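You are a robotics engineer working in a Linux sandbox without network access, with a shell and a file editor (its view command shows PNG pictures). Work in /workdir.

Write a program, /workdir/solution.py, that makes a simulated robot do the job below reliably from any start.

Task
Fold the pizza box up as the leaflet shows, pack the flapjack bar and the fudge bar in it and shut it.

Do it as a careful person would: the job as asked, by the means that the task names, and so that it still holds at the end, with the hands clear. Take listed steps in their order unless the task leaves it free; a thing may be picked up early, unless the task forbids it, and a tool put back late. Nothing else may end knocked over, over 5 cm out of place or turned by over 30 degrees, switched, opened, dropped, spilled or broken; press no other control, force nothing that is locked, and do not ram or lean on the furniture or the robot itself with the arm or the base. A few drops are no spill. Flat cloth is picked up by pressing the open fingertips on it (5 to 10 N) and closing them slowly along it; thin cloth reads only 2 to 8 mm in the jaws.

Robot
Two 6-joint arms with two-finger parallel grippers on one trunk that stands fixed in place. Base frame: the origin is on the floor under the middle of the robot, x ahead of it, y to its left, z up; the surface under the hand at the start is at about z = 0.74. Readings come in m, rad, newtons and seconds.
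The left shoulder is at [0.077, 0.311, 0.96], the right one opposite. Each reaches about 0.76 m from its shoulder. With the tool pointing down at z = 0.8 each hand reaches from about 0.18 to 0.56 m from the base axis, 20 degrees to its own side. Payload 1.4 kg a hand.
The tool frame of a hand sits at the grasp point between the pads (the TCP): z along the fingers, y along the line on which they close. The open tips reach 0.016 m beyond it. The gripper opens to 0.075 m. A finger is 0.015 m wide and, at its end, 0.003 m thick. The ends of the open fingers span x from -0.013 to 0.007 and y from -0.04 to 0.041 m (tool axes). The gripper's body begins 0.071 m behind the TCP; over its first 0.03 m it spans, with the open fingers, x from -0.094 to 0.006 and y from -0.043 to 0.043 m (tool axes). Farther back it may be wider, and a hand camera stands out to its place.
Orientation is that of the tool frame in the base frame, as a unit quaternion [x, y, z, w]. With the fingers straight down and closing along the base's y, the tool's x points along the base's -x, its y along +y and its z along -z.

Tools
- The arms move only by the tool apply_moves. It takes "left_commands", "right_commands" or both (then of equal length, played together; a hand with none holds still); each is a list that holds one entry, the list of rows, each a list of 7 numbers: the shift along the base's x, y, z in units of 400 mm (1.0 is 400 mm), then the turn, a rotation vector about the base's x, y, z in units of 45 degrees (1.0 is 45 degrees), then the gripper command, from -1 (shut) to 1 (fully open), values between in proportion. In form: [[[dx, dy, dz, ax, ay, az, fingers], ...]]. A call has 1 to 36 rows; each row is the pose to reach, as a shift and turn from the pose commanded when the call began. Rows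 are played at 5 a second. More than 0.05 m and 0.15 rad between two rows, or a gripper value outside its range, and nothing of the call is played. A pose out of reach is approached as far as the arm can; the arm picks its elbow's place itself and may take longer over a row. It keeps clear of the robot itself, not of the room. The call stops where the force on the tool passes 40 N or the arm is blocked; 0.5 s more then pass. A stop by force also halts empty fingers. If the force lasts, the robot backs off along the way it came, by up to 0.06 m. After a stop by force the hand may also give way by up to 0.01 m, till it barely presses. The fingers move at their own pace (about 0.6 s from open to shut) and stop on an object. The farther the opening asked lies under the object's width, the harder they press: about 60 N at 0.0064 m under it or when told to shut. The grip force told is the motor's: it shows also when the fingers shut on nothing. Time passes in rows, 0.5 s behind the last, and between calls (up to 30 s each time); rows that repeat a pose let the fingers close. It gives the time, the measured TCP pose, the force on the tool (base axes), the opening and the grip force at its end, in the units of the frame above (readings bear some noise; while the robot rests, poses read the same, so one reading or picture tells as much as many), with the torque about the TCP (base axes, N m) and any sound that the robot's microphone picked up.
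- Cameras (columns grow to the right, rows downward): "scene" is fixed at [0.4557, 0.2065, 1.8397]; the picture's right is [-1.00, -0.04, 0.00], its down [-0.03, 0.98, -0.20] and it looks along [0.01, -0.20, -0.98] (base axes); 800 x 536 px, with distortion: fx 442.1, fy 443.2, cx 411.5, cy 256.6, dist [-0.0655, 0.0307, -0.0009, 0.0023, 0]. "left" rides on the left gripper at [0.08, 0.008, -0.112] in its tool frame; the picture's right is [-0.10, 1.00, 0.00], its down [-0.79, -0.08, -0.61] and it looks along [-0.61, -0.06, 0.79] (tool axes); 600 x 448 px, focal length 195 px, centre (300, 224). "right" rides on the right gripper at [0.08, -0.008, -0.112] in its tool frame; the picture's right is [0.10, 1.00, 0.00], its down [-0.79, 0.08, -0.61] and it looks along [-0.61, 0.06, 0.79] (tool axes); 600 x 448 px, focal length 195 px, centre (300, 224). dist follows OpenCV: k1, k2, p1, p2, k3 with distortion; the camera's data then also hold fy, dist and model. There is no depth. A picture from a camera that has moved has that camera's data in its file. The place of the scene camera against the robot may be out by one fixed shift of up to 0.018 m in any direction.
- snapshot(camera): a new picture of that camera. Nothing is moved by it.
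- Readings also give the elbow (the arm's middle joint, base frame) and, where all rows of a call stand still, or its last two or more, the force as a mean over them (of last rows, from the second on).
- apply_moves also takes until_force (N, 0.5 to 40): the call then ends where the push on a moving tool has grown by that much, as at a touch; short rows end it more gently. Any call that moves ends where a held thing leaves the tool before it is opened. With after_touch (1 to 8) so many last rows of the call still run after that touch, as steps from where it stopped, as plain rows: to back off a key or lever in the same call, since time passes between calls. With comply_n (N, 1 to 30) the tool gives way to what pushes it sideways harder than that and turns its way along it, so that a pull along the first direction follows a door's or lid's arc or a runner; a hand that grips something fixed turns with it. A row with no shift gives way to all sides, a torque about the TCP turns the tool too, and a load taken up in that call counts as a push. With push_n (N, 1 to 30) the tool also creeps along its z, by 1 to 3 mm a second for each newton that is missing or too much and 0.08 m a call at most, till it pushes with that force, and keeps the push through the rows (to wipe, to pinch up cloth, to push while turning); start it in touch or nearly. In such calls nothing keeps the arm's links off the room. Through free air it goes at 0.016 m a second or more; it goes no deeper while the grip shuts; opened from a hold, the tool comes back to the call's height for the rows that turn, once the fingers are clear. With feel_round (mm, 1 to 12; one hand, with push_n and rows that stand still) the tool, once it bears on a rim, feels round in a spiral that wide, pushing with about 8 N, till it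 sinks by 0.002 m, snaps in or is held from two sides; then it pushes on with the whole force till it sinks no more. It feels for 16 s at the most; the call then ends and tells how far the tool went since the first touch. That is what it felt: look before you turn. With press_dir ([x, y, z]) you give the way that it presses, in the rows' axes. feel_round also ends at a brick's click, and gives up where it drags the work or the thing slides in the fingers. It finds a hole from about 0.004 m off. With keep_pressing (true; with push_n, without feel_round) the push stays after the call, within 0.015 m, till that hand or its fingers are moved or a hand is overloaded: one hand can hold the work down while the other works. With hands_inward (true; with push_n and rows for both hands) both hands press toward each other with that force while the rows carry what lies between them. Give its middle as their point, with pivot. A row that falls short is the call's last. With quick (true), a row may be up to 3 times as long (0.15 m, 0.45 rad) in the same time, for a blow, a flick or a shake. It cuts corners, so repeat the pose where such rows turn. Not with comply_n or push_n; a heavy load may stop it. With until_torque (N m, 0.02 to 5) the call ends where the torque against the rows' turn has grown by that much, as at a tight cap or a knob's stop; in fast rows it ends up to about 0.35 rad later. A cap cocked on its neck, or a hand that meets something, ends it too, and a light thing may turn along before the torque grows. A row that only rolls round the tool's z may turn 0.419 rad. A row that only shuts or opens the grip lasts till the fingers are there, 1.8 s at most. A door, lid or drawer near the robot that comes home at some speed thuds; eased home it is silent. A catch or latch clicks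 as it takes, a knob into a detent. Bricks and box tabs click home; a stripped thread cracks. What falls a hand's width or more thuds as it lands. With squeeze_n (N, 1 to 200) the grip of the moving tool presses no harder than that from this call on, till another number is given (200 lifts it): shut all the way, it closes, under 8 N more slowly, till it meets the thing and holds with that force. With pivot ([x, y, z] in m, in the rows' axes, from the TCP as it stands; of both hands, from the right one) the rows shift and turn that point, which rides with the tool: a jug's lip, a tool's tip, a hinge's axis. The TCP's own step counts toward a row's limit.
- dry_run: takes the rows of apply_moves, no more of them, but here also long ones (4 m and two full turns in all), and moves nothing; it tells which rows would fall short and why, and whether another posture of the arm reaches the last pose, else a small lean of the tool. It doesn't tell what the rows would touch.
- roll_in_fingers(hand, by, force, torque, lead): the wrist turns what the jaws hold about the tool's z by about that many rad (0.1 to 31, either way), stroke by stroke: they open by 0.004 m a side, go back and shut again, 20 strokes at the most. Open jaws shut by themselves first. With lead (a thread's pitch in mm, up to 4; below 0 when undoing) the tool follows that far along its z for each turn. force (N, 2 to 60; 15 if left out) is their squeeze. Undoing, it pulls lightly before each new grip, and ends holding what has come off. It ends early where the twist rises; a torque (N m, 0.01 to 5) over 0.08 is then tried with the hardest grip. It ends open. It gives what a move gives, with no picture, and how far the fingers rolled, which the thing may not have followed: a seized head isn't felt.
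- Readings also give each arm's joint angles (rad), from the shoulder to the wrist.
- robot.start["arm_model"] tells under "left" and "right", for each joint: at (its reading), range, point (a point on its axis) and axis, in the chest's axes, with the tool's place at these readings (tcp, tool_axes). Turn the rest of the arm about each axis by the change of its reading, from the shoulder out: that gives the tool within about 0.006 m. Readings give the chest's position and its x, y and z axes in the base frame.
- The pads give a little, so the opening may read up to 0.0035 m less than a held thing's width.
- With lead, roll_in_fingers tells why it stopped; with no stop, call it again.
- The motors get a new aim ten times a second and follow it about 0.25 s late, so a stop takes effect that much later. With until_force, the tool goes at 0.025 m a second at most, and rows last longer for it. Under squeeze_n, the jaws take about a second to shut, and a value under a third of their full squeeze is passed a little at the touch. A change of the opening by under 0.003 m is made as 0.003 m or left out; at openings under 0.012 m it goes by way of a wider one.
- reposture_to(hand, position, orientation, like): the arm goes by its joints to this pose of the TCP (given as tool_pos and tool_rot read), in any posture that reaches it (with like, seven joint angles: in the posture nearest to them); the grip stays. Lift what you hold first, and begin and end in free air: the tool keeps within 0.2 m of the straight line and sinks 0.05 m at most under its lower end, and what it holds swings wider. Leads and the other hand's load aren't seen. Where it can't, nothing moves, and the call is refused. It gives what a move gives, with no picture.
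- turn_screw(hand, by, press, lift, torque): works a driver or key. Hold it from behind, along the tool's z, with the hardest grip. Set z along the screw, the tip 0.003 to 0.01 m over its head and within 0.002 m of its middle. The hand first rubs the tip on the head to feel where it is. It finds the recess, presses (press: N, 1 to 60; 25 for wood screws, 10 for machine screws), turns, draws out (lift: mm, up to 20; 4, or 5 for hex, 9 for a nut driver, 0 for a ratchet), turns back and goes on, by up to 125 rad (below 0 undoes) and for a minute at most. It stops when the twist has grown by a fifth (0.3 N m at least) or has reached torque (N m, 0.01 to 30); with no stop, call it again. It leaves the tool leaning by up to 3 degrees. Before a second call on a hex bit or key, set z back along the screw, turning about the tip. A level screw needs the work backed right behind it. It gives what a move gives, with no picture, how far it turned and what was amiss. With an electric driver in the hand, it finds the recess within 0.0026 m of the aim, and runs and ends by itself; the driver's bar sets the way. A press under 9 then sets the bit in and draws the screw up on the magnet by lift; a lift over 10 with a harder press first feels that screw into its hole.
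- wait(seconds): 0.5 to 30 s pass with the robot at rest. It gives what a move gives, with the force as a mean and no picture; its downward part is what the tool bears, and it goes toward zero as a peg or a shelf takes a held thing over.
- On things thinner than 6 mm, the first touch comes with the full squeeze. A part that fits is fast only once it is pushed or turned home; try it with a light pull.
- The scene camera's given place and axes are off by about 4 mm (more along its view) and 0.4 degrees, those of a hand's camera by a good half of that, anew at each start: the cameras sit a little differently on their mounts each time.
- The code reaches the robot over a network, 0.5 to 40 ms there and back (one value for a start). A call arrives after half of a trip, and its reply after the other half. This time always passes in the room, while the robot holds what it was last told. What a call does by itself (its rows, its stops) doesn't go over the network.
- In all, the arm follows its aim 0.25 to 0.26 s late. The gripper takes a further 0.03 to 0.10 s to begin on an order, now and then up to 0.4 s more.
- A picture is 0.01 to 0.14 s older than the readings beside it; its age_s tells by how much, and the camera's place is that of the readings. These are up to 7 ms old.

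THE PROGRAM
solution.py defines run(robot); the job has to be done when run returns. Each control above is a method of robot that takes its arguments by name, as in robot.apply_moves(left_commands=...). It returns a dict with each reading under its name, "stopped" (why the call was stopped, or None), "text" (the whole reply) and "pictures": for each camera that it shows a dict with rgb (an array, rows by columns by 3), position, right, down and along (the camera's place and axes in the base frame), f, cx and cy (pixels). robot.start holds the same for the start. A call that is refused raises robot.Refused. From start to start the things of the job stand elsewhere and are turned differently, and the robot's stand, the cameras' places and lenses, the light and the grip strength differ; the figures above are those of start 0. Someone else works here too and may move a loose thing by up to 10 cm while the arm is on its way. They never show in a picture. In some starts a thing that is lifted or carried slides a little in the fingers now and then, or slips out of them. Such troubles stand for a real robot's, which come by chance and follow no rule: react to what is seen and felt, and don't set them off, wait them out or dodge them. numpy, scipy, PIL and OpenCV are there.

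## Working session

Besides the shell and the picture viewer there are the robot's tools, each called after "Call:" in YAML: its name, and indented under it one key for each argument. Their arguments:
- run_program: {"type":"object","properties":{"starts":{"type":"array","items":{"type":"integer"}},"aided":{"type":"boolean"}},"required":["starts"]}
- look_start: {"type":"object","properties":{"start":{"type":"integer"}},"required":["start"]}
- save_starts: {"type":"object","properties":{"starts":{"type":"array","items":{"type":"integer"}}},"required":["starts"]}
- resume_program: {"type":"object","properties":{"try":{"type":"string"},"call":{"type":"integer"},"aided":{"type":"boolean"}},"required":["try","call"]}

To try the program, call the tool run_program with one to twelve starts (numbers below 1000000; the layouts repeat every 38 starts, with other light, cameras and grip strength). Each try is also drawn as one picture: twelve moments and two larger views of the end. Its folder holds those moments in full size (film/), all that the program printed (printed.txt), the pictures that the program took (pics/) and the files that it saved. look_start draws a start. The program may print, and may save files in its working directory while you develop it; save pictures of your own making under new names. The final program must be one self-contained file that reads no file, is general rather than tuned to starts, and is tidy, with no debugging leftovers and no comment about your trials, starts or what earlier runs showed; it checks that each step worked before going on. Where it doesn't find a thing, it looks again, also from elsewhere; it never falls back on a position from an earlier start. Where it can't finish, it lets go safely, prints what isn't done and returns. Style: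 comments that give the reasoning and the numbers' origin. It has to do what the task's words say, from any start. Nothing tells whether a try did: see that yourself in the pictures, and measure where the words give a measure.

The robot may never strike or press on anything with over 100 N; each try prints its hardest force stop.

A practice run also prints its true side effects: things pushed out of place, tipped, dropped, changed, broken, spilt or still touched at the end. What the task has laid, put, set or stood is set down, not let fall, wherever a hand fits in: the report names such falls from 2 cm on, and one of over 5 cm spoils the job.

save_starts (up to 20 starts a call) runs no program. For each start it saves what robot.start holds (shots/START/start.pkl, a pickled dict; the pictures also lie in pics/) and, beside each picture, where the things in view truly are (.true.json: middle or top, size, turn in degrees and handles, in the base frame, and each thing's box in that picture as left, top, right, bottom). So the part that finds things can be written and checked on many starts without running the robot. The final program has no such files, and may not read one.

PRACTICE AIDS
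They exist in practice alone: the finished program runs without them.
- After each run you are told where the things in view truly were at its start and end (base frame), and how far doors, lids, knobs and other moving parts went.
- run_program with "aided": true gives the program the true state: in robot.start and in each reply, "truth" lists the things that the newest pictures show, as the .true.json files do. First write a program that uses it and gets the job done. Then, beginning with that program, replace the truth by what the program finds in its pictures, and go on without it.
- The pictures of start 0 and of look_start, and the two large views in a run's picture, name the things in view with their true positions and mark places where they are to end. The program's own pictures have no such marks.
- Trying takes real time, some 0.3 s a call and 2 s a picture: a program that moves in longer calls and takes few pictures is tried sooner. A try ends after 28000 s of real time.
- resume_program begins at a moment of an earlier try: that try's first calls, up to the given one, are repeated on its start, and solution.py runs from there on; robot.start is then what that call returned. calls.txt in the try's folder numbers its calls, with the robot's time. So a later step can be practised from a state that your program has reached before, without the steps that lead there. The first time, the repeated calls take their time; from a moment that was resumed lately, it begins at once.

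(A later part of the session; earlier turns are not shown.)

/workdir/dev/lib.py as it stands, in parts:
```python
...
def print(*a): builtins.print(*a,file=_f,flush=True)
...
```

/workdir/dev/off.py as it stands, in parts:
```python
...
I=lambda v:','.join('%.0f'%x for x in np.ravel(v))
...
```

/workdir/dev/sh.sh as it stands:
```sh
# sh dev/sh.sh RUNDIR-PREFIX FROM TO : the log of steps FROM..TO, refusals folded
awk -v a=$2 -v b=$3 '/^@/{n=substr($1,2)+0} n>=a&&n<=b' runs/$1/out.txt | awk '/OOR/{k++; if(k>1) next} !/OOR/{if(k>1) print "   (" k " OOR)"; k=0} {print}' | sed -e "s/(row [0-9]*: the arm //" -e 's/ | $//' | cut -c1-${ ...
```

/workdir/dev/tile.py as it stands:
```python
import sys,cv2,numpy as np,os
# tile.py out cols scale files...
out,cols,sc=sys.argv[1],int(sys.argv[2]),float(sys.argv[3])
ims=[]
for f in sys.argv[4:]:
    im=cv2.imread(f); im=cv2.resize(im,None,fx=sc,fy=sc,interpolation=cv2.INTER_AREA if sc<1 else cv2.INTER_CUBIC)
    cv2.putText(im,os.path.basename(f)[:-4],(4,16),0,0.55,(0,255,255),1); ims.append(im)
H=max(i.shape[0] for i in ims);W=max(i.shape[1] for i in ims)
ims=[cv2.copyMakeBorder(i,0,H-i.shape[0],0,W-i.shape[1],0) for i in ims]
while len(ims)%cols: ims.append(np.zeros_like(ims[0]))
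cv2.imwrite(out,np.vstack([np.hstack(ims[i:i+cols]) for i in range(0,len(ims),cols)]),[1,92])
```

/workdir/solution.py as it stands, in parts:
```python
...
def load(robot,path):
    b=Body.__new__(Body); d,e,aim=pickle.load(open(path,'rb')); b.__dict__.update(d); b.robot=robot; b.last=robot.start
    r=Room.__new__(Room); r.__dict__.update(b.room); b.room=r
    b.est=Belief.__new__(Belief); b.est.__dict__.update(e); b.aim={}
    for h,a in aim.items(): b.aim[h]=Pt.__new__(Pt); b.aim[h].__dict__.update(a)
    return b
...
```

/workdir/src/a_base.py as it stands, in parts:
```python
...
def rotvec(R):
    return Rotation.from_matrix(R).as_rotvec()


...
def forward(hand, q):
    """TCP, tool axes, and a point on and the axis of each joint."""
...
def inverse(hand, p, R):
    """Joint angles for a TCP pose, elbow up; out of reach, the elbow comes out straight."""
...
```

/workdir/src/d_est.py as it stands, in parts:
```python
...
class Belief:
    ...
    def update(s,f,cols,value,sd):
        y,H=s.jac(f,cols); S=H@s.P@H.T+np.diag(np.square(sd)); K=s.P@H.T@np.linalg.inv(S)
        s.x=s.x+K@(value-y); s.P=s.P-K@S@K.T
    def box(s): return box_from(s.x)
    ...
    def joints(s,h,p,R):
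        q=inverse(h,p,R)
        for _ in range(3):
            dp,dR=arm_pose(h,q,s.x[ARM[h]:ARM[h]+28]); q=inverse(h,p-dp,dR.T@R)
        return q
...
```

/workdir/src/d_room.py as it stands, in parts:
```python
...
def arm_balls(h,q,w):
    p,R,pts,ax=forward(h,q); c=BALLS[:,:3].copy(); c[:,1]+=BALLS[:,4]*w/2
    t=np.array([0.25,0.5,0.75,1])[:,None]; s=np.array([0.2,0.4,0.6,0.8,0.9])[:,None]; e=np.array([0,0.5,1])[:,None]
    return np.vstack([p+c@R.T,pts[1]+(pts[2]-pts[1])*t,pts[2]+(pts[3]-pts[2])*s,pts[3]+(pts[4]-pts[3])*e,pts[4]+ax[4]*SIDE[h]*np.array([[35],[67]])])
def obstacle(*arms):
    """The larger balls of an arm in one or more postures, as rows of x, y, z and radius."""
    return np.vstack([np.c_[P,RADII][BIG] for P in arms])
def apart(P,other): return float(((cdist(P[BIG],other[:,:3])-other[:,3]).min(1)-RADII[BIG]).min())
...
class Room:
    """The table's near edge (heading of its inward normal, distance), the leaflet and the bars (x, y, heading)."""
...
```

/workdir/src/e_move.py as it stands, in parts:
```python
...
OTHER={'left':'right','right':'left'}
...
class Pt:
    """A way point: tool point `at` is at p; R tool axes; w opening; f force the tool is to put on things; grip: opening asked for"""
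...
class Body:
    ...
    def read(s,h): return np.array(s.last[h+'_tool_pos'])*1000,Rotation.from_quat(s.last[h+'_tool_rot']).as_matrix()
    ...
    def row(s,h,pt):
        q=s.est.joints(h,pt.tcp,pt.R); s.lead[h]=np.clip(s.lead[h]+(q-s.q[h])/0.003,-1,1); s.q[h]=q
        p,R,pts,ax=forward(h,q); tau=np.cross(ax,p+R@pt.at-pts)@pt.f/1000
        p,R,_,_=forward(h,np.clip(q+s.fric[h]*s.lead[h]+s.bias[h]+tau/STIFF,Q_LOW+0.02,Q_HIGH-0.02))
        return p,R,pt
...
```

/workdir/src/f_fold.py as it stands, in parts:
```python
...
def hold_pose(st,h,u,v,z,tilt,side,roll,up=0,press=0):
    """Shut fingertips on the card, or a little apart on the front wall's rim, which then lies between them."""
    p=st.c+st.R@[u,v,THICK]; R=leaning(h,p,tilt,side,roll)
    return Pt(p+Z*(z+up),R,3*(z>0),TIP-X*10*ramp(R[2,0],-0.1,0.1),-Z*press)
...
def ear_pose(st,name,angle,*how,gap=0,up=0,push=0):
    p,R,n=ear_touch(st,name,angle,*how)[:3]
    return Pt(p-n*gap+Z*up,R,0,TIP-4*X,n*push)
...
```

View /workdir/runs/069_start9/film/08_283s.png

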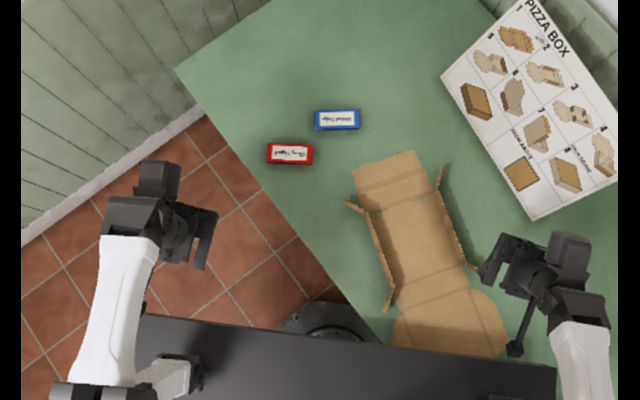

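```bash
cd /workdir && grep -l bound.pkl dev/*.py dev/src_old/* runs/*/solution.py 2>/dev/null | head; python3 -c "
import pickle;d=pickle.load(open('dev/bound.pkl','rb'));print(type(d),len(d));print(d[0])"; cat dev/off.py
```

```text
dev/t18.py
dev/t19.py
<class 'tuple'> 3
[('left', array([345.60688483,  96.6249396 , 767.4694435 ]), array([[-0.5026628 , -0.75413458,  0.42262412],
       [-0.84639943,  0.32985805, -0.4180929 ],
       [ 0.17589235, -0.56786856, -0.80410645]]), (array([337.22398147,  23.90597016, 769.33931636]), array([[ 0.8110095 , -0.51284125,  0.28152699],
       [-0.53396307, -0.84550545, -0.00199253],
       [ 0.23905446, -0.14870906, -0.95955124]]))), ('right', array([ 441.28199636, -192.87403752,  793.3627789 ]), array([[-0.8573621 ,  0.51449016,  0.01516929],
       [ 0.5091594 ,  0.84342389,  0.1714434 ],
       [ 0.0754118 ,  0.15471266, -0.98507718]]), (array([ 373.31902876, -164.23104135,  775.70671629]), array([[ 0.7912036 ,  0.59489767, -0.141752  ],
       [ 0.53275774, -0.78430065, -0.31787055],
       [-0.30027663,  0.17598085, -0.93747783]]))), ('right', array([ 507.0020783 , -206.36436259,  853.08877562]), array([[-0.92292196,  0.05493301,  0.3810478 ],
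       [-0.03500481,  0.97369404, -0.22515457],
       [-0.38339239, -0.2211386 , -0.89672069]]), (array([ 481.79388716, -141.61200659,  856.99313235]), array([[-0.57707935, -0.15928256,  0.80100468],
       [-0.43906463,  0.8875064 , -0.13983794],
       [-0.68862303, -0.4323904 , -0.58209695]]))), ('left', array([390.43198645, 114.29187562, 738.71529293]), array([[-0.67171919, -0.29060244,  0.68142759],
       [-0.23550435,  0.95589554,  0.1755033 ],
       [-0.70237528, -0.04259022, -0.71053152]]), (array([410.35654685, -63.46790698, 791.89085717]), array([[-0.58915696, -0.36409219,  0.72133969],
       [-0.56947573,  0.82042344, -0.05101733],
       [-0.57322898, -0.44084267, -0.69069985]]))), ('left', array([3.97826944e+02, 3.70530206e-01, 7.81170153e+02]), array([[ 0.30672269,  0.93334406,  0.18652094],
       [ 0.88644301, -0.20875826, -0.41308447],
       [-0.34661215,  0.29204256, -0.89138721]]), (array([347.21556272, -14.67262026, 778.86459107]), array([[-0.83178947, -0.38172873,  0.40300056],
       [-0.13623879,  0.84419277,  0.51843761],
       [-0.53811269,  0.37632663, -0.75419692]]))), ('right', array([531.51456198, -21.38446357, 865.70168049]), array([[ 0.61535336, -0.74731498,  0.25072009],
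       [-0.78793974, -0.57422232,  0.22230539],
       [-0.02216308, -0.33434869, -0.94218881]]), (array([347.48601235, 132.76821632, 847.88252001]), array([[-0.52377874, -0.84125475, -0.1339637 ],
       [-0.79745732,  0.42893431,  0.42435502],
       [-0.29952905,  0.32909847, -0.89553143]]))), ('right', array([ 317.7066348 , -316.36331106,  820.86887924]), array([[ 0.0578245 ,  0.99715184,  0.04842047],
       [ 0.95968474, -0.06888441,  0.27250712],
       [ 0.27506639,  0.0307108 , -0.96093461]]), (array([ 349.47647039, -186.31483031,  791.76432647]), array([[ 0.02707279,  0.77870653,  0.62680396],
       [ 0.93848445,  0.19614152, -0.2842102 ],
       [-0.34425863,  0.59594014, -0.72549387]]))), ('right', array([367.46442358,  68.77141986, 835.39483937]), array([[ 0.56416603, -0.82233561,  0.07403264],
       [-0.80904261, -0.5326845 ,  0.24838936],
       [-0.16482338, -0.2000284 , -0.96582705]]), (array([437.50071453, 162.57478829, 855.52856177]), array([[-0.81110464,  0.53358401,  0.23957748],
       [ 0.54036177,  0.84037203, -0.04223742],
       [-0.22387142,  0.09519954, -0.96995806]]))), ('left', array([499.0086726 ,  59.58296173, 797.13853702]), array([[-0.86190624, -0.20239364,  0.46492414],
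       [-0.11996064,  0.9722484 ,  0.2008544 ],
       [-0.4926734 ,  0.11734506, -0.86226623]]), (array([511.25070312,  36.37404764, 768.62090148]), array([[-0.8895856 , -0.28001277,  0.36087437],
       [ 0.05411681,  0.71988422,  0.69198127],
       [-0.45355136,  0.63510594, -0.62524524]]))), ('left', array([528.47671575, 122.17609406, 760.744755  ]), array([[-0.73257032,  0.10199809,  0.67300603],
       [ 0.28307982,  0.94480672,  0.16494265],
       [-0.61903678,  0.31134652, -0.72101096]]), (array([469.1939023 ,  -8.89695301, 755.657793  ]), array([[ 0.6938005 , -0.66665615, -0.27241592],
       [-0.59728849, -0.74400007,  0.29951688],
       [-0.40235223, -0.04509406, -0.91437367]]))), ('right', array([537.8166688 ,  16.28459739, 864.76008548]), array([[-0.53498675,  0.65535674,  0.53319483],
       [ 0.83594915,  0.50203205,  0.22170439],
       [-0.12238543,  0.56433268, -0.8164254 ]]), (array([505.7898302 , 182.13273248, 851.547718  ]), array([[ 0.25533084,  0.86317348,  0.43558892],
       [ 0.86286011, -0.40669164,  0.30012389],
       [ 0.43620935,  0.29922142, -0.84863888]]))), ('right', array([434.17797126, -51.55860713, 768.24183583]), array([[-0.05558101, -0.95707874,  0.28444865],
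       [-0.87529179,  0.18377566,  0.4473151 ],
       [-0.48039051, -0.22411335, -0.8479376 ]]), (array([393.37399097,   8.58951994, 799.58418282]), array([[-0.51759328,  0.64112989,  0.56661244],
       [ 0.59185673,  0.74650653, -0.30402895],
       [-0.61790194,  0.17799004, -0.76584381]]))), ('right', array([307.57072357, -33.76562836, 832.19129963]), array([[-0.78774084,  0.39072261,  0.47623545],
       [ 0.45266009,  0.89151511,  0.0173102 ],
       [-0.41780762,  0.22920873, -0.8791474 ]]), (array([317.99924383,  -3.11698456, 827.4847948 ]), array([[-0.77723504,  0.62915374, -0.00844164],
       [ 0.58069154,  0.71207125, -0.39465411],
       [-0.24228706, -0.31164099, -0.91879098]]))), ('left', array([359.27241344, -99.85101293, 745.46595733]), array([[ 0.56982091,  0.82080688,  0.03975172],
       [ 0.57502237, -0.36370024, -0.73285156],
       [-0.58707189,  0.44045227, -0.67922632]]), (array([ 337.41284361, -174.97395991,  774.73705745]), array([[-0.0687159 , -0.88961297,  0.45151621],
       [-0.99751293,  0.05415121, -0.04511772],
       [ 0.01568716, -0.45349356, -0.89112149]]))), ('left', array([405.50609394,   2.04054514, 752.51371322]), array([[-0.53254746,  0.83226292,  0.15405076],
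       [ 0.49847362,  0.45549127, -0.73759864],
       [-0.68404477, -0.31601604, -0.65743183]]), (array([ 450.23476762, -140.95737056,  752.4785868 ]), array([[-0.11038905, -0.80857173,  0.57794983],
       [-0.98848693,  0.02877498, -0.1485449 ],
       [ 0.10347871, -0.58769359, -0.80243904]]))), ('left', array([459.13772658,  41.47661035, 847.94944278]), array([[-0.85719557,  0.14511163,  0.49412385],
       [ 0.20857785,  0.97508893,  0.07547755],
       [-0.47086202,  0.16776231, -0.86610898]]), (array([ 4.75724220e+02, -4.16393053e-01,  8.25386978e+02]), array([[-0.86633786, -0.46313722,  0.18698295],
       [-0.2762334 ,  0.75620101,  0.59317378],
       [-0.41611755,  0.46223797, -0.78305954]]))), ('right', array([470.17094357,  46.32506246, 796.55869307]), array([[ 0.33745187, -0.91220826,  0.23238401],
       [-0.76329076, -0.12067795,  0.63468422],
       [-0.55092056, -0.39155194, -0.73700313]]), (array([484.51132088,  95.36200831, 750.1674389 ]), array([[-0.26271216, -0.85960937,  0.43823972],
       [-0.95520837,  0.29583488,  0.0076615 ],
       [-0.13623249, -0.41659748, -0.89882548]]))), ('right', array([ 363.85111652, -220.25031714,  837.77217069]), array([[-0.80924384,  0.46269842, -0.36198699],
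       [ 0.58559767,  0.68452586, -0.43416553],
       [ 0.04690175, -0.56332452, -0.82490346]]), (array([ 340.91279783, -160.71604841,  829.19582879]), array([[-0.78655811,  0.22822916,  0.57379246],
       [ 0.30220536,  0.95258648,  0.0353683 ],
       [-0.53851487,  0.20122238, -0.8182367 ]]))), ('right', array([444.87642453,  21.79841639, 887.18510028]), array([[-0.61159288,  0.58636295,  0.5311616 ],
       [ 0.78543673,  0.53067971,  0.31854071],
       [-0.09509621,  0.61201107, -0.78511092]]), (array([471.52162287,  41.11359414, 850.83955085]), array([[-0.77544143, -0.19008553,  0.60212796],
       [-0.27150852,  0.96132763, -0.04617703],
       [-0.57006466, -0.19929045, -0.79706311]]))), ('right', array([381.88076899,  88.89086512, 809.42288332]), array([[-0.96968517, -0.17642749,  0.16906804],
       [-0.00973324,  0.71922561,  0.69470841],
       [-0.24416373,  0.67200287, -0.69913963]]), (array([353.11435205, 162.09752273, 800.94832393]), array([[-0.16200673,  0.9227948 ,  0.34957627],
       [ 0.95714437,  0.06076798,  0.2831641 ],
       [ 0.24005932,  0.38046945, -0.89309267]]))), ('left', array([399.35284547,  23.41109238, 809.1636163 ]), array([[-0.9368419 ,  0.2204225 ,  0.27155326],
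       [ 0.22244467,  0.97465677, -0.02371833],
       [-0.26989928,  0.03818525, -0.96213111]]), (array([503.32246635, -94.79471509, 797.78588509]), array([[-0.45395698,  0.66252652,  0.59580338],
       [ 0.75577292,  0.6404783 , -0.13636289],
       [-0.47194317,  0.38838918, -0.7914692 ]]))), ('right', array([ 416.7286839 , -281.44592355,  850.47464377]), array([[-0.1397383 ,  0.90834284,  0.39419093],
       [ 0.94856043,  0.00858352,  0.31647975],
       [ 0.28408857,  0.41813827, -0.86281752]]), (array([ 380.86176339, -157.13982116,  838.26956906]), array([[-0.71951729,  0.25072391,  0.647636  ],
       [ 0.34077888,  0.94002883,  0.014682  ],
       [-0.60511538,  0.23126462, -0.76180841]]))), ('right', array([ 545.33056   , -234.6401092 ,  835.68876826]), array([[-0.70659614, -0.65457034,  0.26881138],
       [-0.70525327,  0.62041796, -0.34307343],
       [ 0.05779028, -0.43199447, -0.90002281]]), (array([504.3532874 , -87.18500749, 840.99515061]), array([[ 0.76396052,  0.59900714,  0.23990575],
       [ 0.6427154 , -0.67339032, -0.36532504],
       [-0.0572821 ,  0.43328503, -0.89943474]]))), ('right', array([347.28021752, -97.39999945, 786.51614442]), array([[-0.96704653,  0.25448583,  0.0076137 ],
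       [ 0.22798203,  0.87886951, -0.41906154],
       [-0.11333667, -0.40351622, -0.90792591]]), (array([346.5567967 ,  81.87630543, 805.76833831]), array([[-0.52286417,  0.71365299, -0.46616785],
       [ 0.85217362,  0.42458274, -0.30582614],
       [-0.02032691, -0.55716147, -0.83015535]]))), ('right', array([ 401.54062459, -284.55372535,  789.52623725]), array([[-0.3889335 ,  0.92005654,  0.04718782],
       [ 0.78572133,  0.35801823, -0.50444518],
       [-0.48101219, -0.15911915, -0.86215333]]), (array([ 454.52213159, -189.71578696,  765.95033465]), array([[-0.82534362,  0.43145771,  0.36421445],
       [ 0.2221607 ,  0.84116805, -0.49303239],
       [-0.51908818, -0.326007  , -0.79010562]]))), ('left', array([406.01930851, 112.39041231, 860.19760884]), array([[-0.71157749, -0.62612307,  0.3187905 ],
       [-0.69972783,  0.67255546, -0.24093592],
       [-0.06354875, -0.39451116, -0.91669106]]), (array([315.60193615,  71.15526101, 841.7233904 ]), array([[-0.87737728,  0.2962053 ,  0.37745401],
       [ 0.31538404,  0.94889393, -0.01154212],
       [-0.36158265,  0.10891618, -0.9259564 ]]))), ('left', array([389.52719265, 133.97796013, 826.98401349]), array([[-0.28211059,  0.68417707,  0.67254394],
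       [ 0.9563904 ,  0.14524171,  0.25342108],
       [ 0.07570346,  0.71470734, -0.6953146 ]]), (array([469.01593677, -22.84232893, 848.8770817 ]), array([[-0.82895646,  0.54492723,  0.12603769],
       [ 0.55705429,  0.78414151,  0.27351895],
       [ 0.05021654,  0.29694514, -0.95357322]]))), ('right', array([398.1849299 , 153.07492843, 789.34836121]), array([[-0.71126143,  0.65950389,  0.24323197],
       [ 0.65782599,  0.50255487,  0.56098447],
       [ 0.24773403,  0.55901093, -0.7912867 ]]), (array([411.85745736, 160.42659048, 791.43946147]), array([[-0.15478078, -0.8727286 , -0.46302019],
       [-0.92476083,  0.29290416, -0.24294973],
       [ 0.34764971,  0.39057899, -0.85240116]]))), ('right', array([473.42053315,  67.40431232, 853.14071759]), array([[-0.53340637,  0.7647979 ,  0.36133339],
       [ 0.83709458,  0.41595552,  0.35532192],
       [ 0.12145084,  0.4920012 , -0.8620815 ]]), (array([377.62895751, 152.42997017, 856.59423918]), array([[-0.8450953 ,  0.477859  ,  0.23971795],
       [ 0.51758682,  0.84358529,  0.14306549],
       [-0.13385741,  0.24497883, -0.96024349]]))), ('left', array([456.04424957, 187.95067126, 816.65063973]), array([[-0.87120416,  0.33233586,  0.3613256 ],
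       [ 0.28099104,  0.94109912, -0.18808637],
       [-0.40255105, -0.06233237, -0.91327287]]), (array([322.17262437, 124.94253482, 857.65739841]), array([[-0.02498671, -0.99931402, -0.02733405],
       [-0.90986812,  0.01140589,  0.41474077],
       [-0.4141445 ,  0.03523339, -0.90952897]]))), ('right', array([490.74016495,  90.09185809, 758.23419884]), array([[-0.37136212, -0.76383975,  0.52786268],
       [-0.65860792,  0.61744083,  0.43011909],
       [-0.65446603, -0.18792461, -0.73236504]]), (array([419.62464581, 131.94106484, 770.45674602]), array([[-0.42198409,  0.90284963,  0.08241345],
       [ 0.74308033,  0.39651719, -0.53907861],
       [-0.51938527, -0.16624278, -0.83821374]]))), ('left', array([453.20844483,   5.89877331, 870.51119591]), array([[ 0.03947572,  0.98765364,  0.15159799],
       [ 0.72441522,  0.07620971, -0.68513843],
       [-0.6882327 ,  0.13686622, -0.7124629 ]]), (array([424.43967675, -23.99300143, 844.48506938]), array([[ 0.04615257, -0.85253556,  0.52062756],
       [-0.98772771,  0.03890236,  0.15126325],
       [-0.14921094, -0.52121946, -0.84027755]]))), ('right', array([432.7634321 , -51.98533938, 776.4395546 ]), array([[-0.62066522,  0.58271195,  0.52461555],
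       [ 0.44139074,  0.81266588, -0.38045811],
       [-0.64803465, -0.00457667, -0.76159711]]), (array([505.56016761,  88.88135977, 757.12915278]), array([[-0.16530633, -0.95703095,  0.23825527],
       [-0.93413531,  0.22941987,  0.27341864],
       [-0.31633059, -0.17736482, -0.93192096]]))), ('left', array([426.90130691,  41.53309628, 820.51206887]), array([[-0.08385178,  0.99158701, -0.09861076],
       [ 0.99484739,  0.07764429, -0.06519222],
       [-0.05698719, -0.10356914, -0.99298836]]), (array([423.5111207 , -16.97867074, 798.9247169 ]), array([[-0.1404754 , -0.97539398,  0.16992129],
       [-0.68924767,  0.21954854,  0.69046078],
       [-0.71077726, -0.0201251 , -0.70312919]]))), ('right', array([ 464.83896019, -220.91910728,  848.93060694]), array([[-0.17503262, -0.79171422,  0.58527957],
       [-0.97009293,  0.03713904, -0.2398758 ],
       [ 0.16817636, -0.60976166, -0.77453691]]), (array([408.18255985, -20.52647783, 825.27325359]), array([[-0.63105343,  0.46239667,  0.62286506],
       [ 0.51536114,  0.85002596, -0.108898  ],
       [-0.57980554,  0.25227998, -0.77471307]]))), ('right', array([ 510.40701138, -245.26180674,  829.45714802]), array([[-0.22734715,  0.89304408,  0.38831114],
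       [ 0.96176419,  0.14337636,  0.23335138],
       [ 0.15271843,  0.42651552, -0.89149402]]), (array([ 518.75712642, -202.45105001,  831.22736888]), array([[-0.66963698, -0.11031034,  0.73445078],
       [-0.4321975 ,  0.86209349, -0.26457538],
       [-0.60397984, -0.49459725, -0.62496553]]))), ('right', array([516.99377083, -84.60000069, 800.34816608]), array([[ 0.24733571, -0.71748577,  0.65118294],
       [-0.94591336, -0.32441415,  0.00183607],
       [ 0.2099356 , -0.61641677, -0.75891858]]), (array([317.333852  ,  -4.93524079, 789.51036556]), array([[-0.97723047, -0.210205  ,  0.02888724],
< truncated lines 151-1182 >
...7133487, -43.82369269, 750.58361716]), array([[-0.51269347, -0.84848828, -0.13119851],
       [-0.54261755,  0.43863998, -0.71635268],
       [ 0.66536576, -0.29607873, -0.68529249]]))), ('left', array([ 390.20171675, -155.24267447,  838.94026559]), array([[-0.76380962,  0.3714016 ,  0.52787851],
       [ 0.14464435,  0.89555036, -0.42079396],
       [-0.62902534, -0.24505183, -0.73775112]]), (array([ 429.88683329, -158.56464046,  787.7294949 ]), array([[-0.74092797, -0.6311059 ,  0.22963252],
       [-0.45856896,  0.72523253,  0.51356819],
       [-0.49065289,  0.27521469, -0.82675064]]))), ('right', array([377.70175734, -85.5198428 , 769.79892375]), array([[-0.90593379,  0.38406395, -0.17826625],
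       [ 0.4127929 ,  0.89483786, -0.1699036 ],
       [ 0.09426554, -0.22750845, -0.96920272]]), (array([373.42577433, -16.84997066, 795.85780041]), array([[-0.27314687,  0.79121406,  0.54714815],
       [ 0.92789532,  0.3667492 , -0.06712152],
       [-0.25377364,  0.48936217, -0.83434022]]))), ('left', array([566.90212725, 275.24785855, 787.14552285]), array([[-0.20268624,  0.79667252,  0.56941302],
       [ 0.97887344,  0.18082439,  0.09544278],
       [-0.02692713,  0.57672822, -0.81649219]]), (array([514.99598802, 183.28455725, 768.33181302]), array([[ 0.57636797, -0.7988397 ,  0.17220654],
       [-0.54621732, -0.21985874,  0.80827519],
       [-0.60782119, -0.55992613, -0.56305961]]))), ('left', array([382.28937494,  32.7042295 , 782.57614539]), array([[-0.4234788 , -0.90334468,  0.06807414],
       [-0.90011457,  0.42806525,  0.08095622],
       [-0.10227155, -0.02699128, -0.99439027]]), (array([452.15144919, -60.4672339 , 815.98262548]), array([[-0.66293603,  0.73907213, -0.11953334],
       [ 0.74250385,  0.66949581,  0.02152659],
       [ 0.09593678, -0.07448321, -0.99259679]]))), ('left', array([416.77077589,  50.0592662 , 775.26910429]), array([[-0.07914817, -0.87055231, -0.48566887],
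       [-0.92027461,  0.25108291, -0.30008668],
       [ 0.38318431,  0.42319741, -0.82101994]]), (array([358.80433592,  46.21186706, 762.66174443]), array([[-0.66681464,  0.70872267, -0.23037018],
       [ 0.52619569,  0.66667126,  0.52788969],
       [ 0.52770856,  0.23078478, -0.81747297]]))), ('right', array([483.88119148,  56.37779814, 785.75295422]), array([[-0.52712362,  0.75146619,  0.39678616],
       [ 0.76225748,  0.21172319,  0.61166726],
       [ 0.37563843,  0.62487748, -0.68441501]]), (array([440.09250267, 133.29128577, 791.22914013]), array([[-0.93912986,  0.33914388,  0.05492293],
       [ 0.31524826,  0.78709925,  0.53018233],
       [ 0.13657829,  0.51522442, -0.84610293]]))), ('right', array([365.21349721, -22.83040389, 791.02850229]), array([[-0.62484064, -0.6801157 ,  0.38342771],
       [-0.73559407,  0.6774166 ,  0.00284957],
       [-0.26167833, -0.28026662, -0.92356649]]), (array([353.29990472,   1.00805987, 760.61919561]), array([[-0.01662786,  0.82631454,  0.56296341],
       [ 0.97097475,  0.14770682, -0.18812424],
       [-0.23860333,  0.54349515, -0.8047866 ]]))), ('right', array([ 344.29202821, -179.69461541,  816.02608606]), array([[-0.97842976, -0.09268883,  0.18461851],
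       [-0.03958045,  0.96124669,  0.27283361],
       [-0.20275256,  0.25964124, -0.94418103]]), (array([395.78464064, -62.83323768, 825.32181759]), array([[ 0.723441  ,  0.68676015,  0.07066543],
       [ 0.68731104, -0.72608602,  0.02006579],
       [ 0.06508957,  0.03405271, -0.99729823]]))), ('left', array([456.44762398, -46.01840234, 860.34876545]), array([[ 0.66656816,  0.6842361 ,  0.29581727],
       [ 0.74084511, -0.56404947, -0.36468714],
       [-0.08267653,  0.46224361, -0.88289039]]), (array([ 401.61793715, -145.9943509 ,  840.31906559]), array([[-0.98033416, -0.11796819,  0.15820382],
       [-0.12623993,  0.99105594, -0.04326212],
       [-0.15168528, -0.06238298, -0.98645828]]))), ('right', array([ 503.88122791, -141.5561985 ,  815.67244577]), array([[ 0.2179994 , -0.73123602,  0.64635141],
       [-0.97464323, -0.12887255,  0.18292742],
       [-0.05046616, -0.66984009, -0.74078837]]), (array([454.0566299 , -53.97556595, 841.22514131]), array([[-0.21712088,  0.97518811, -0.04320511],
       [ 0.71329489,  0.12828487, -0.6890235 ],
       [-0.66638496, -0.18041937, -0.72345002]]))), ('right', array([ 459.6308477 , -131.76289108,  773.65774218]), array([[-0.60950571, -0.74175911,  0.2798146 ],
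       [-0.79259786,  0.57774655, -0.19492962],
       [-0.0170711 , -0.34059117, -0.94005651]]), (array([493.37645321,  22.93910668, 784.29437881]), array([[-0.65650196, -0.73995893,  0.14651266],
       [-0.73265943,  0.67171903,  0.10956146],
       [-0.17948632, -0.03541657, -0.98312274]]))), ('right', array([ 467.95238299, -225.09187265,  907.96668165]), array([[-0.86040786, -0.32665711,  0.39114377],
       [-0.47101307,  0.80275626, -0.36568986],
       [-0.19453791, -0.49887626, -0.84455756]]), (array([ 466.67831106, -210.63958216,  858.63925595]), array([[-0.6923501 , -0.70968178,  0.13039599],
       [-0.53502959,  0.38366465, -0.75269169],
       [ 0.48414324, -0.59089188, -0.64533101]]))), ('left', array([ 494.5696247 , -100.07606288,  826.07965629]), array([[-0.5757853 , -0.23980258,  0.78164315],
       [-0.49946174,  0.86006374, -0.10405928],
       [-0.64730925, -0.45031665, -0.61498427]]), (array([ 512.07406107, -185.70425124,  814.71179215]), array([[ 0.1317961 , -0.85315914,  0.50472693],
       [-0.98695159, -0.06542477,  0.14712635],
       [-0.09250054, -0.51753172, -0.8506495 ]]))), ('right', array([416.18334779,  31.34649196, 882.69512185]), array([[-0.99579686, -0.09036259, -0.01494008],
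       [-0.08660665,  0.87594188,  0.47457887],
       [-0.02979753,  0.47387807, -0.88008618]]), (array([439.66557333,  22.46674709, 858.27143906]), array([[-0.5059474 ,  0.85515114,  0.11284397],
       [ 0.68003849,  0.4759359 , -0.55770303],
       [-0.53062688, -0.20543016, -0.82233422]]))), ('left', array([503.5219019 , 150.62503332, 894.37469454]), array([[-0.74375723, -0.51049577,  0.4315313 ],
       [-0.64622772,  0.71419844, -0.26890577],
       [-0.17092372, -0.4788681 , -0.86108677]]), (array([458.42292694,  98.82321785, 858.16430533]), array([[-0.47008948, -0.61422378,  0.6338336 ],
       [-0.64010635,  0.73168582,  0.23430688],
       [-0.60768392, -0.29557571, -0.73712635]]))), ('right', array([ 443.09850487, -282.38357459,  811.82155301]), array([[ 0.03814515,  0.90652215,  0.42043138],
       [ 0.84465681, -0.25406566,  0.47117461],
       [ 0.5339474 ,  0.3371472 , -0.77539148]]), (array([ 432.41916988, -203.23517385,  776.42338254]), array([[-0.73040366,  0.07847006,  0.67849314],
       [-0.07243942,  0.97887596, -0.19119202],
       [-0.67916347, -0.188797  , -0.70929026]]))), ('left', array([469.10939516,  45.81067362, 750.87114647]), array([[-0.38804482,  0.79102952,  0.47296248],
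       [ 0.81975192,  0.53077212, -0.21514588],
       [-0.42122204,  0.30422566, -0.85441134]]), (array([473.46314048, -89.59679713, 761.07083714]), array([[ 0.47545422, -0.69929408,  0.53378935],
       [-0.84496672, -0.5318993 ,  0.05580659],
       [ 0.24489697, -0.47756772, -0.84377399]]))), ('right', array([386.24669782, -54.10877096, 833.52246   ]), array([[-0.7038181 ,  0.60178227,  0.37748931],
       [ 0.51575669,  0.79829358, -0.31100224],
       [-0.48850293, -0.02419637, -0.8722267 ]]), (array([368.92041238,  56.77404927, 802.81176057]), array([[-0.3129865 ,  0.87438357,  0.37080024],
       [ 0.73982569,  0.4692742 , -0.48211997],
       [-0.59556477,  0.1234305 , -0.79376792]]))), ('left', array([471.38199552, 104.50839512, 795.16589267]), array([[-0.37717396, -0.72948188,  0.5706102 ],
       [-0.75893976,  0.59656393,  0.26100176],
       [-0.53080152, -0.3346157 , -0.77864118]]), (array([349.76093869, -22.62088848, 786.26795374]), array([[ 0.7078662 , -0.6748999 , -0.20841203],
       [-0.63959409, -0.73764252,  0.21633983],
       [-0.2997413 , -0.01984055, -0.95381419]]))), ('left', array([484.63884104, 252.63924063, 743.55493953]), array([[ 0.04227214, -0.73656204,  0.67504772],
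       [-0.97839121, -0.16738858, -0.12137421],
       [ 0.20239491, -0.65533001, -0.7277217 ]]), (array([435.16114833, 151.27683365, 768.73881137]), array([[ 0.63927671, -0.44233818,  0.62901687],
       [-0.58529901, -0.81043415,  0.02493106],
       [ 0.49874879, -0.3841008 , -0.77699178]]))), ('right', array([ 556.59266635, -115.04626607,  789.28824089]), array([[ 0.00508046, -0.84648519,  0.53238803],
       [-0.9142556 ,  0.21174728,  0.34539803],
       [-0.40510603, -0.48849352, -0.77282805]]), (array([485.52841986,   2.18587285, 796.57099398]), array([[ 0.17506145,  0.96426868,  0.19884517],
       [ 0.97421842, -0.1404613 , -0.17654771],
       [-0.14230938,  0.22462532, -0.96399767]]))), ('right', array([ 399.34979991, -190.294566  ,  771.26520053]), array([[-0.19242148, -0.90068332,  0.38954273],
       [-0.710902  ,  0.40158448,  0.57736319],
       [-0.67645571, -0.16582963, -0.71757105]]), (array([ 361.49275569, -159.60178012,  800.07221346]), array([[ 0.6152492 ,  0.77680314,  0.13433277],
       [ 0.68974978, -0.44792667, -0.56886461],
       [-0.38172459,  0.4426495 , -0.81138632]]))), ('left', array([502.78329325, 222.78973213, 810.20337007]), array([[-0.72780776,  0.04353806,  0.68439776],
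       [ 0.12502656,  0.98968108,  0.06999805],
       [-0.67428794,  0.13651302, -0.72574098]]), (array([513.90020157, 176.54027963, 827.19758381]), array([[-0.72577799,  0.40698306,  0.55462698],
       [ 0.65107754,  0.66670866,  0.36276384],
       [-0.22213588,  0.62439118, -0.74886   ]]))), ('left', array([355.50260326, -25.05774778, 769.75550445]), array([[-0.98156277,  0.19049783, -0.01565569],
       [ 0.19096674,  0.98086494, -0.0378904 ],
       [ 0.00813808, -0.04018152, -0.99915926]]), (array([ 347.91244079, -155.47666276,  773.94240467]), array([[ 0.23123165, -0.92667072,  0.29633309],
       [-0.95544261, -0.27373229, -0.11045383],
       [ 0.18347027, -0.25758883, -0.94867626]]))), ('right', array([482.2318621 ,  96.74440522, 862.16094794]), array([[ 0.56569068, -0.62965886,  0.53246951],
       [-0.82430019, -0.41387003,  0.38631696],
       [-0.02287473, -0.65745062, -0.75315033]]), (array([436.69773623, 169.56674297, 835.18556615]), array([[-0.83498761, -0.5494495 ,  0.03001555],
       [-0.53323704,  0.82140483,  0.20236691],
       [-0.13584532,  0.15296846, -0.97884968]]))), ('right', array([360.38557079,  59.09874063, 736.88858423]), array([[-0.78582499,  0.5396884 ,  0.30201908],
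       [ 0.61424674,  0.62425729,  0.48270466],
       [ 0.07197249,  0.56483561, -0.82205881]]), (array([404.20871609,  83.68288176, 773.12962197]), array([[-0.2660513 ,  0.80285897,  0.53351118],
       [ 0.89941092,  0.40587122, -0.16226072],
       [-0.34680931,  0.43667611, -0.83008269]]))), ('right', array([ 359.78389608, -224.17345022,  807.37013737]), array([[-0.70992787,  0.57557679,  0.40584945],
       [ 0.50481109,  0.81770369, -0.27663411],
       [-0.49108877,  0.00848704, -0.87106819]]), (array([ 357.75747669, -134.88449107,  758.33192104]), array([[-0.38362402,  0.91195276, -0.14551552],
       [ 0.86522491,  0.29984749, -0.40184243],
       [-0.32282885, -0.28006006, -0.90407295]]))), ('right', array([420.34263603, 159.52969992, 776.97899653]), array([[ 0.37242548, -0.9175517 ,  0.13927723],
       [-0.85051747, -0.27738843,  0.44685086],
       [-0.37137487, -0.28487637, -0.88370027]]), (array([416.95920929, 156.88204685, 781.17085952]), array([[-0.85158942, -0.4848983 , -0.19917104],
       [-0.41177157,  0.85389688, -0.31828335],
       [ 0.32440659, -0.18903376, -0.92683688]]))), ('right', array([ 414.04648342, -173.61880269,  731.36964468]), array([[-0.513337  ,  0.85813123,  0.0097933 ],
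       [ 0.77568547,  0.45907516,  0.43308434],
       [ 0.36714734,  0.22991474, -0.9013002 ]]), (array([ 462.82180074, -172.4218962 ,  755.18847032]), array([[ 0.5954824 ,  0.77736806,  0.20273036],
       [ 0.74969276, -0.44701908, -0.48799048],
       [-0.28872388,  0.44257523, -0.84897921]]))), ('left', array([426.78431214, 201.94429882, 774.45076872]), array([[ 0.00683383,  0.96795611,  0.25102642],
       [ 0.83813854, -0.14246429,  0.52652419],
       [ 0.5454146 ,  0.20679674, -0.8122549 ]]), (array([332.62303796,  84.36119956, 803.92021471]), array([[ 0.08221418, -0.8209621 ,  0.56503279],
       [-0.99158467, -0.01049249,  0.1290339 ],
       [-0.10000334, -0.57088627, -0.81491607]]))), ('right', array([601.60766308, -41.92803863, 835.11497095]), array([[ 0.40916656, -0.68595347,  0.60170638],
       [-0.9121363 , -0.32504311,  0.24970854],
       [ 0.02429207, -0.65101061, -0.75867982]]), (array([508.93360811,  52.83879208, 835.54586506]), array([[-0.76979708,  0.58210311,  0.26185574],
       [ 0.53379495,  0.81203827, -0.23591696],
       [-0.34996488, -0.04183091, -0.93582838]]))), ('right', array([ 485.69722337, -232.95290481,  789.83173795]), array([[-0.99185345, -0.12042016, -0.04154186],
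       [-0.08415151,  0.86423204, -0.49600555],
       [ 0.09563087, -0.488469  , -0.86732507]]), (array([ 491.00771388, -160.86948433,  760.32456593]), array([[-0.63240807,  0.53755666,  0.557757  ],
       [ 0.41972861,  0.84295891, -0.33652364],
       [-0.65106676,  0.02128631, -0.75872193]]))), ('right', array([ 632.53335525, -170.64061813,  883.82038547]), array([[-0.1760235 , -0.73608024,  0.65360662],
       [-0.94610596,  0.30986458,  0.09416721],
       [-0.27184416, -0.60180547, -0.75095335]]), (array([360.94936189, -71.12715809, 843.06676484]), array([[-0.6254662 ,  0.77956331, -0.03275788],
       [ 0.76268978,  0.60199215, -0.23645242],
       [-0.16460965, -0.1728771 , -0.97109071]]))), ('left', array([340.70648074, 193.62377334, 823.25643519]), array([[-0.77710199, -0.57989264,  0.24461609],
       [-0.58153915,  0.81021281,  0.07326263],
       [-0.24067555, -0.08532129, -0.96684826]]), (array([370.85020477, 183.50785004, 812.96491364]), array([[ 0.81651835, -0.57325112,  0.06841738],
       [-0.46372868, -0.58065232,  0.66917755],
       [-0.34388007, -0.57812285, -0.73994626]])))]
import pickle,glob,json,sys,time
exec(''.join(open(f).read() for f in sorted(glob.glob('/workdir/src/[a-y]_*.py'))))
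np.set_printoptions(suppress=True,linewidth=200,precision=1)
I=lambda v:','.join('%.0f'%x for x in np.ravel(v))
log=lambda *a:None
LAY=pickle.load(open('/workdir/dev/layouts.pkl','rb')); LAY[14]['edge']=(0,175); LAY[29]['edge']=(-45,172); LAY[34]['edge']=(-45,122); LAY[27]['edge']=(-45,125)
class R0: pass
def body(k):
    r=R0(); r.start=pickle.load(open(f'/workdir/shots/{k}/start.pkl','rb')); b=Body(r); L=LAY[k]; b.room=Room(L['edge'],L['leaf'],dict(L['bars']))
    b.est.x[:2]=L['box'][:2]; b.est.x[5]=np.radians(L['box'][2]); b.aim={h:rest_pose(h) for h in HANDS}; return b
def fmt(r): return '%.0f:'%r[0]+','.join(x[0] if isinstance(x,str) else I(x) for x in r[1])
def at(place,ang={}): return State([*place[:2],TABLE],rot(Z,place[2]),ang)
```

```bash
cd /workdir && cut -c1-260 dev/t18.py | head -14; echo ....; cut -c1-220 dev/t19.py | head -24; python3 -c "
import pickle;d=pickle.load(open('dev/bound.pkl','rb'));print([len(x) for x in d])"
```

```text
exec(open('/workdir/dev/off.py').read())
D=pickle.load(open('/workdir/runs/062_start26/dry.pkl','rb')); A=[];C=[];free=[]
for h,P,S,o,t in D:
    m=re.search(h+r" hand would fall short: [^(]*\(row (\d+): ([^;]*); short by ([\d.]+) m",t)
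    if OTHER[h]+' hand would' in t: continue
    if not m: free.append((h,P[-1],S,o)); continue
    k=int(m.group(1))
    if k<4: continue
    d=unit(P[1]-P[0]); p=P[k-2]-d*min(float(m.group(3))*1000,9)*0.6
    (A if 'other arm' in m.group(2) else C if 'body' in m.group(2) else []).append((h,p,S,o))
print(len(A),len(C),len(free)); pickle.dump((A,C,free),open('/workdir/dev/bound.pkl','wb'))
def skel(h,p,R):
    _,_,pts,_=forward(h,inverse(h,p,R)); f=p-R@[44,0,0]
    return np.array([pts[2],pts[3],pts[4],pts[4]+R[:,2]*90,p])
....
exec(open('/workdir/dev/off.py').read())
from scipy.optimize import least_squares
A,C,free=pickle.load(open('/workdir/dev/bound.pkl','rb'))
def fr(h,p,R):
    _,_,pts,ax=forward(h,inverse(h,p,R)); side=ax[1]; out=[]
    for o,z in((pts[3],unit(pts[3]-pts[2])),(pts[4],unit(pts[4]-pts[3]))): out.append(np.vstack([cross(side,z),side,z,o]))
    x0=out[1][0]; out.append(np.vstack([x0,cross(R[:,2],x0),R[:,2],pts[4]])); out.append(np.vstack([R.T,p])); return out
pair=lambda L:(np.array([fr(h,p,S) for h,p,S,o in L]),np.array([fr(OTHER[h],*o) for h,p,S,o in L]))
a,c=pair(A); fa,fc=pair(free)
INIT=[(0,0,0,-150,40),(0,0,0,-75,40),(0,0,0,0,45),(1,40,0,0,45),(1,-40,0,0,45),(1,0,0,0,45),(2,0,0,40,45),(3,-44,0,-100,40),(3,-44,40,-75,25),(3,-44,-40,-75,25),(3,-85,0,-70,20),(3,-5,35,-10,10),(3,-5,-35,-10,10),(3,80,0
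IDX=[i[0] for i in INIT]; X0=np.array([i[1:] for i in INIT],float)
def sph(F,x): G=F[:,IDX]; return G[:,:,3]+(G[:,:,:3]*x[None,:,:3,None]).sum(2),G
def gap(a,c,x,jac=False):
    x=x.reshape(-1,4); (P,G),(Q,H)=sph(a,x),sph(c,x); D=P[:,:,None]-Q[:,None]; d=np.linalg.norm(D,axis=3); g=(d-x[:,3:]-x[:,3]).reshape(len(a),-1); k=g.argmin(1); n=np.arange(len(a)); i,j=k//len(x),k%len(x)
    if not jac: return g[n,k]
    u=D[n,i,j]/d[n,i,j,None]; J=np.zeros((len(a),len(x),4)); J[n,i,:3]+=(G[n,i,:3]*u[:,None]).sum(2); J[n,j,:3]-=(H[n,j,:3]*u[:,None]).sum(2); J[n,i,3]-=1; J[n,j,3]-=1
    return J.reshape(len(a),-1),i,j
f=lambda x:np.r_[gap(a,c,x),np.minimum(gap(fa,fc,x),0),0.03*(x-X0.ravel())]
Jf=lambda x:np.r_[gap(a,c,x,1)[0],gap(fa,fc,x,1)[0]*(gap(fa,fc,x)<0)[:,None],0.03*np.eye(X0.size)]
best=None; dice=np.random.default_rng(0); t=time.time()
while time.time()-t<100:
    x=X0.copy() if best is None else best.x.reshape(-1,4).copy()
    for i in dice.integers(len(x),size=2): x[i]=X0[i]+dice.normal(size=4)*[35,35,35,10]
    r=least_squares(f,x.ravel(),Jf,loss='soft_l1',f_scale=4,max_nfev=25)
[329, 219, 124]
```

```bash
cd /workdir && cat > dev/t24.py <<'E'
exec(open('/workdir/dev/off.py').read())
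A,C,free=pickle.load(open('/workdir/dev/bound.pkl','rb'))
def ap(h,p,R,o,w=75): return apart(arm_balls(h,inverse(h,p,R),w),obstacle(arm_balls(OTHER[h],inverse(OTHER[h],*o),w)))
g=np.array([ap(*a) for a in A]); print('boundary',np.percentile(g,[1,5,25,50,75,95,99]))
import __main__
# the refused case
def load(path):
    b=Body.__new__(Body); d,e,aim=pickle.load(open(path,'rb')); b.__dict__.update(d)
    r=Room.__new__(Room); r.__dict__.update(b.room); b.room=r
    b.est=Belief.__new__(Belief); b.est.__dict__.update(e); b.aim={}
    for h,a in aim.items(): b.aim[h]=Pt.__new__(Pt); b.aim[h].__dict__.update(a)
    return b
b=load('/workdir/runs/069_start9/ck_7.pkl'); st=b.est.box()
hold=hold_pose(st,'right',46,-41,0,6,11,15,press=18); pr=b.row('right',hold)
print('hold cmd offset',pr[0]-hold.tcp,np.degrees(rotvec(pr[1]@hold.R.T)))
for a in(-40,0,40,60,80,100,120,140,160):
    pt=ear_pose(st,'bear+',a,'left',6,3,-14,18,0,push=2); pl=b.row('left',pt)
    q=b.est.joints('right',hold.tcp,hold.R); m=forward('right',q)[:2]
    print(a,'true %.0f'%ap('left',pt.tcp,pt.R,(hold.tcp,hold.R),0),'cmd %.0f'%ap('left',*pl[:2],pr[:2],0),'cmd/read %.0f'%ap('left',*pl[:2],m,0),'open %.0f'%ap('left',*pl[:2],m,75),I(pl[0]-pt.tcp),I(np.degrees(rotvec(pl[1]@pt.R.T))))
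E
python3 dev/t24.py
```

```text
boundary [-34.6 -26.5 -17.8  -8.5   0.9  11.   13.9]
hold cmd offset [-29.4 -13.9 -48.2] [-4.6  9.1  4.7]
-40 true 88 cmd 44 cmd/read 61 open 61 -12,-17,11 -5,1,3
0 true 60 cmd 27 cmd/read 43 open 43 -8,-13,3 -3,-1,3
40 true 32 cmd 13 cmd/read 24 open 24 -2,-8,2 -2,-2,3
60 true 28 cmd 7 cmd/read 20 open 20 3,-3,1 -1,-2,2
80 true 28 cmd 10 cmd/read 26 open 26 2,-1,-1 -1,-1,3
100 true 17 cmd 9 cmd/read 25 open 22 2,1,-2 -1,-1,3
120 true 12 cmd 6 cmd/read 20 open 15 2,-1,7 -2,-2,3
140 true 18 cmd 7 cmd/read 25 open 23 -1,-0,5 -1,-1,2
160 true 29 cmd 7 cmd/read 34 open 34 -5,-1,4 -1,-0,2
```

```bash
cd /workdir && sh dev/sh.sh 069_start9 3 3 170; python3 dev/tile.py view/a.jpg 2 1 runs/069_start9/v020_*.jpg runs/069_start9/v050_*.jpg runs/069_start26/v010_*.jpg runs/069_start26/v076_*.jpg
```

```text
@3 115.2
#crease side+ 15:l,1,-44,0,-12 hold -75,-43,0,12,8,-2 t115 cpu9
  v14r  0.88/319  
    hold r -81,-42,4 e -6,0,1 F -4,1,24 w0/40
  v15l  0.73/316  
    at130 l -44,69,34 e 0,5,1 F -2,8,3 w34/0 | side+=121
    held l -42,87,-1 e 1,37,-25 F 0,8,19 w34/2 | side+=87
  v16l  0.56/213 side+=77 ERR B-1,9,1 side+:85~1 fear+:-16~8
  v17l  0.75/191  ERR side+:85~1 fear+:-16~8
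  v18l  0.86/172  ERR side+:84~1
```

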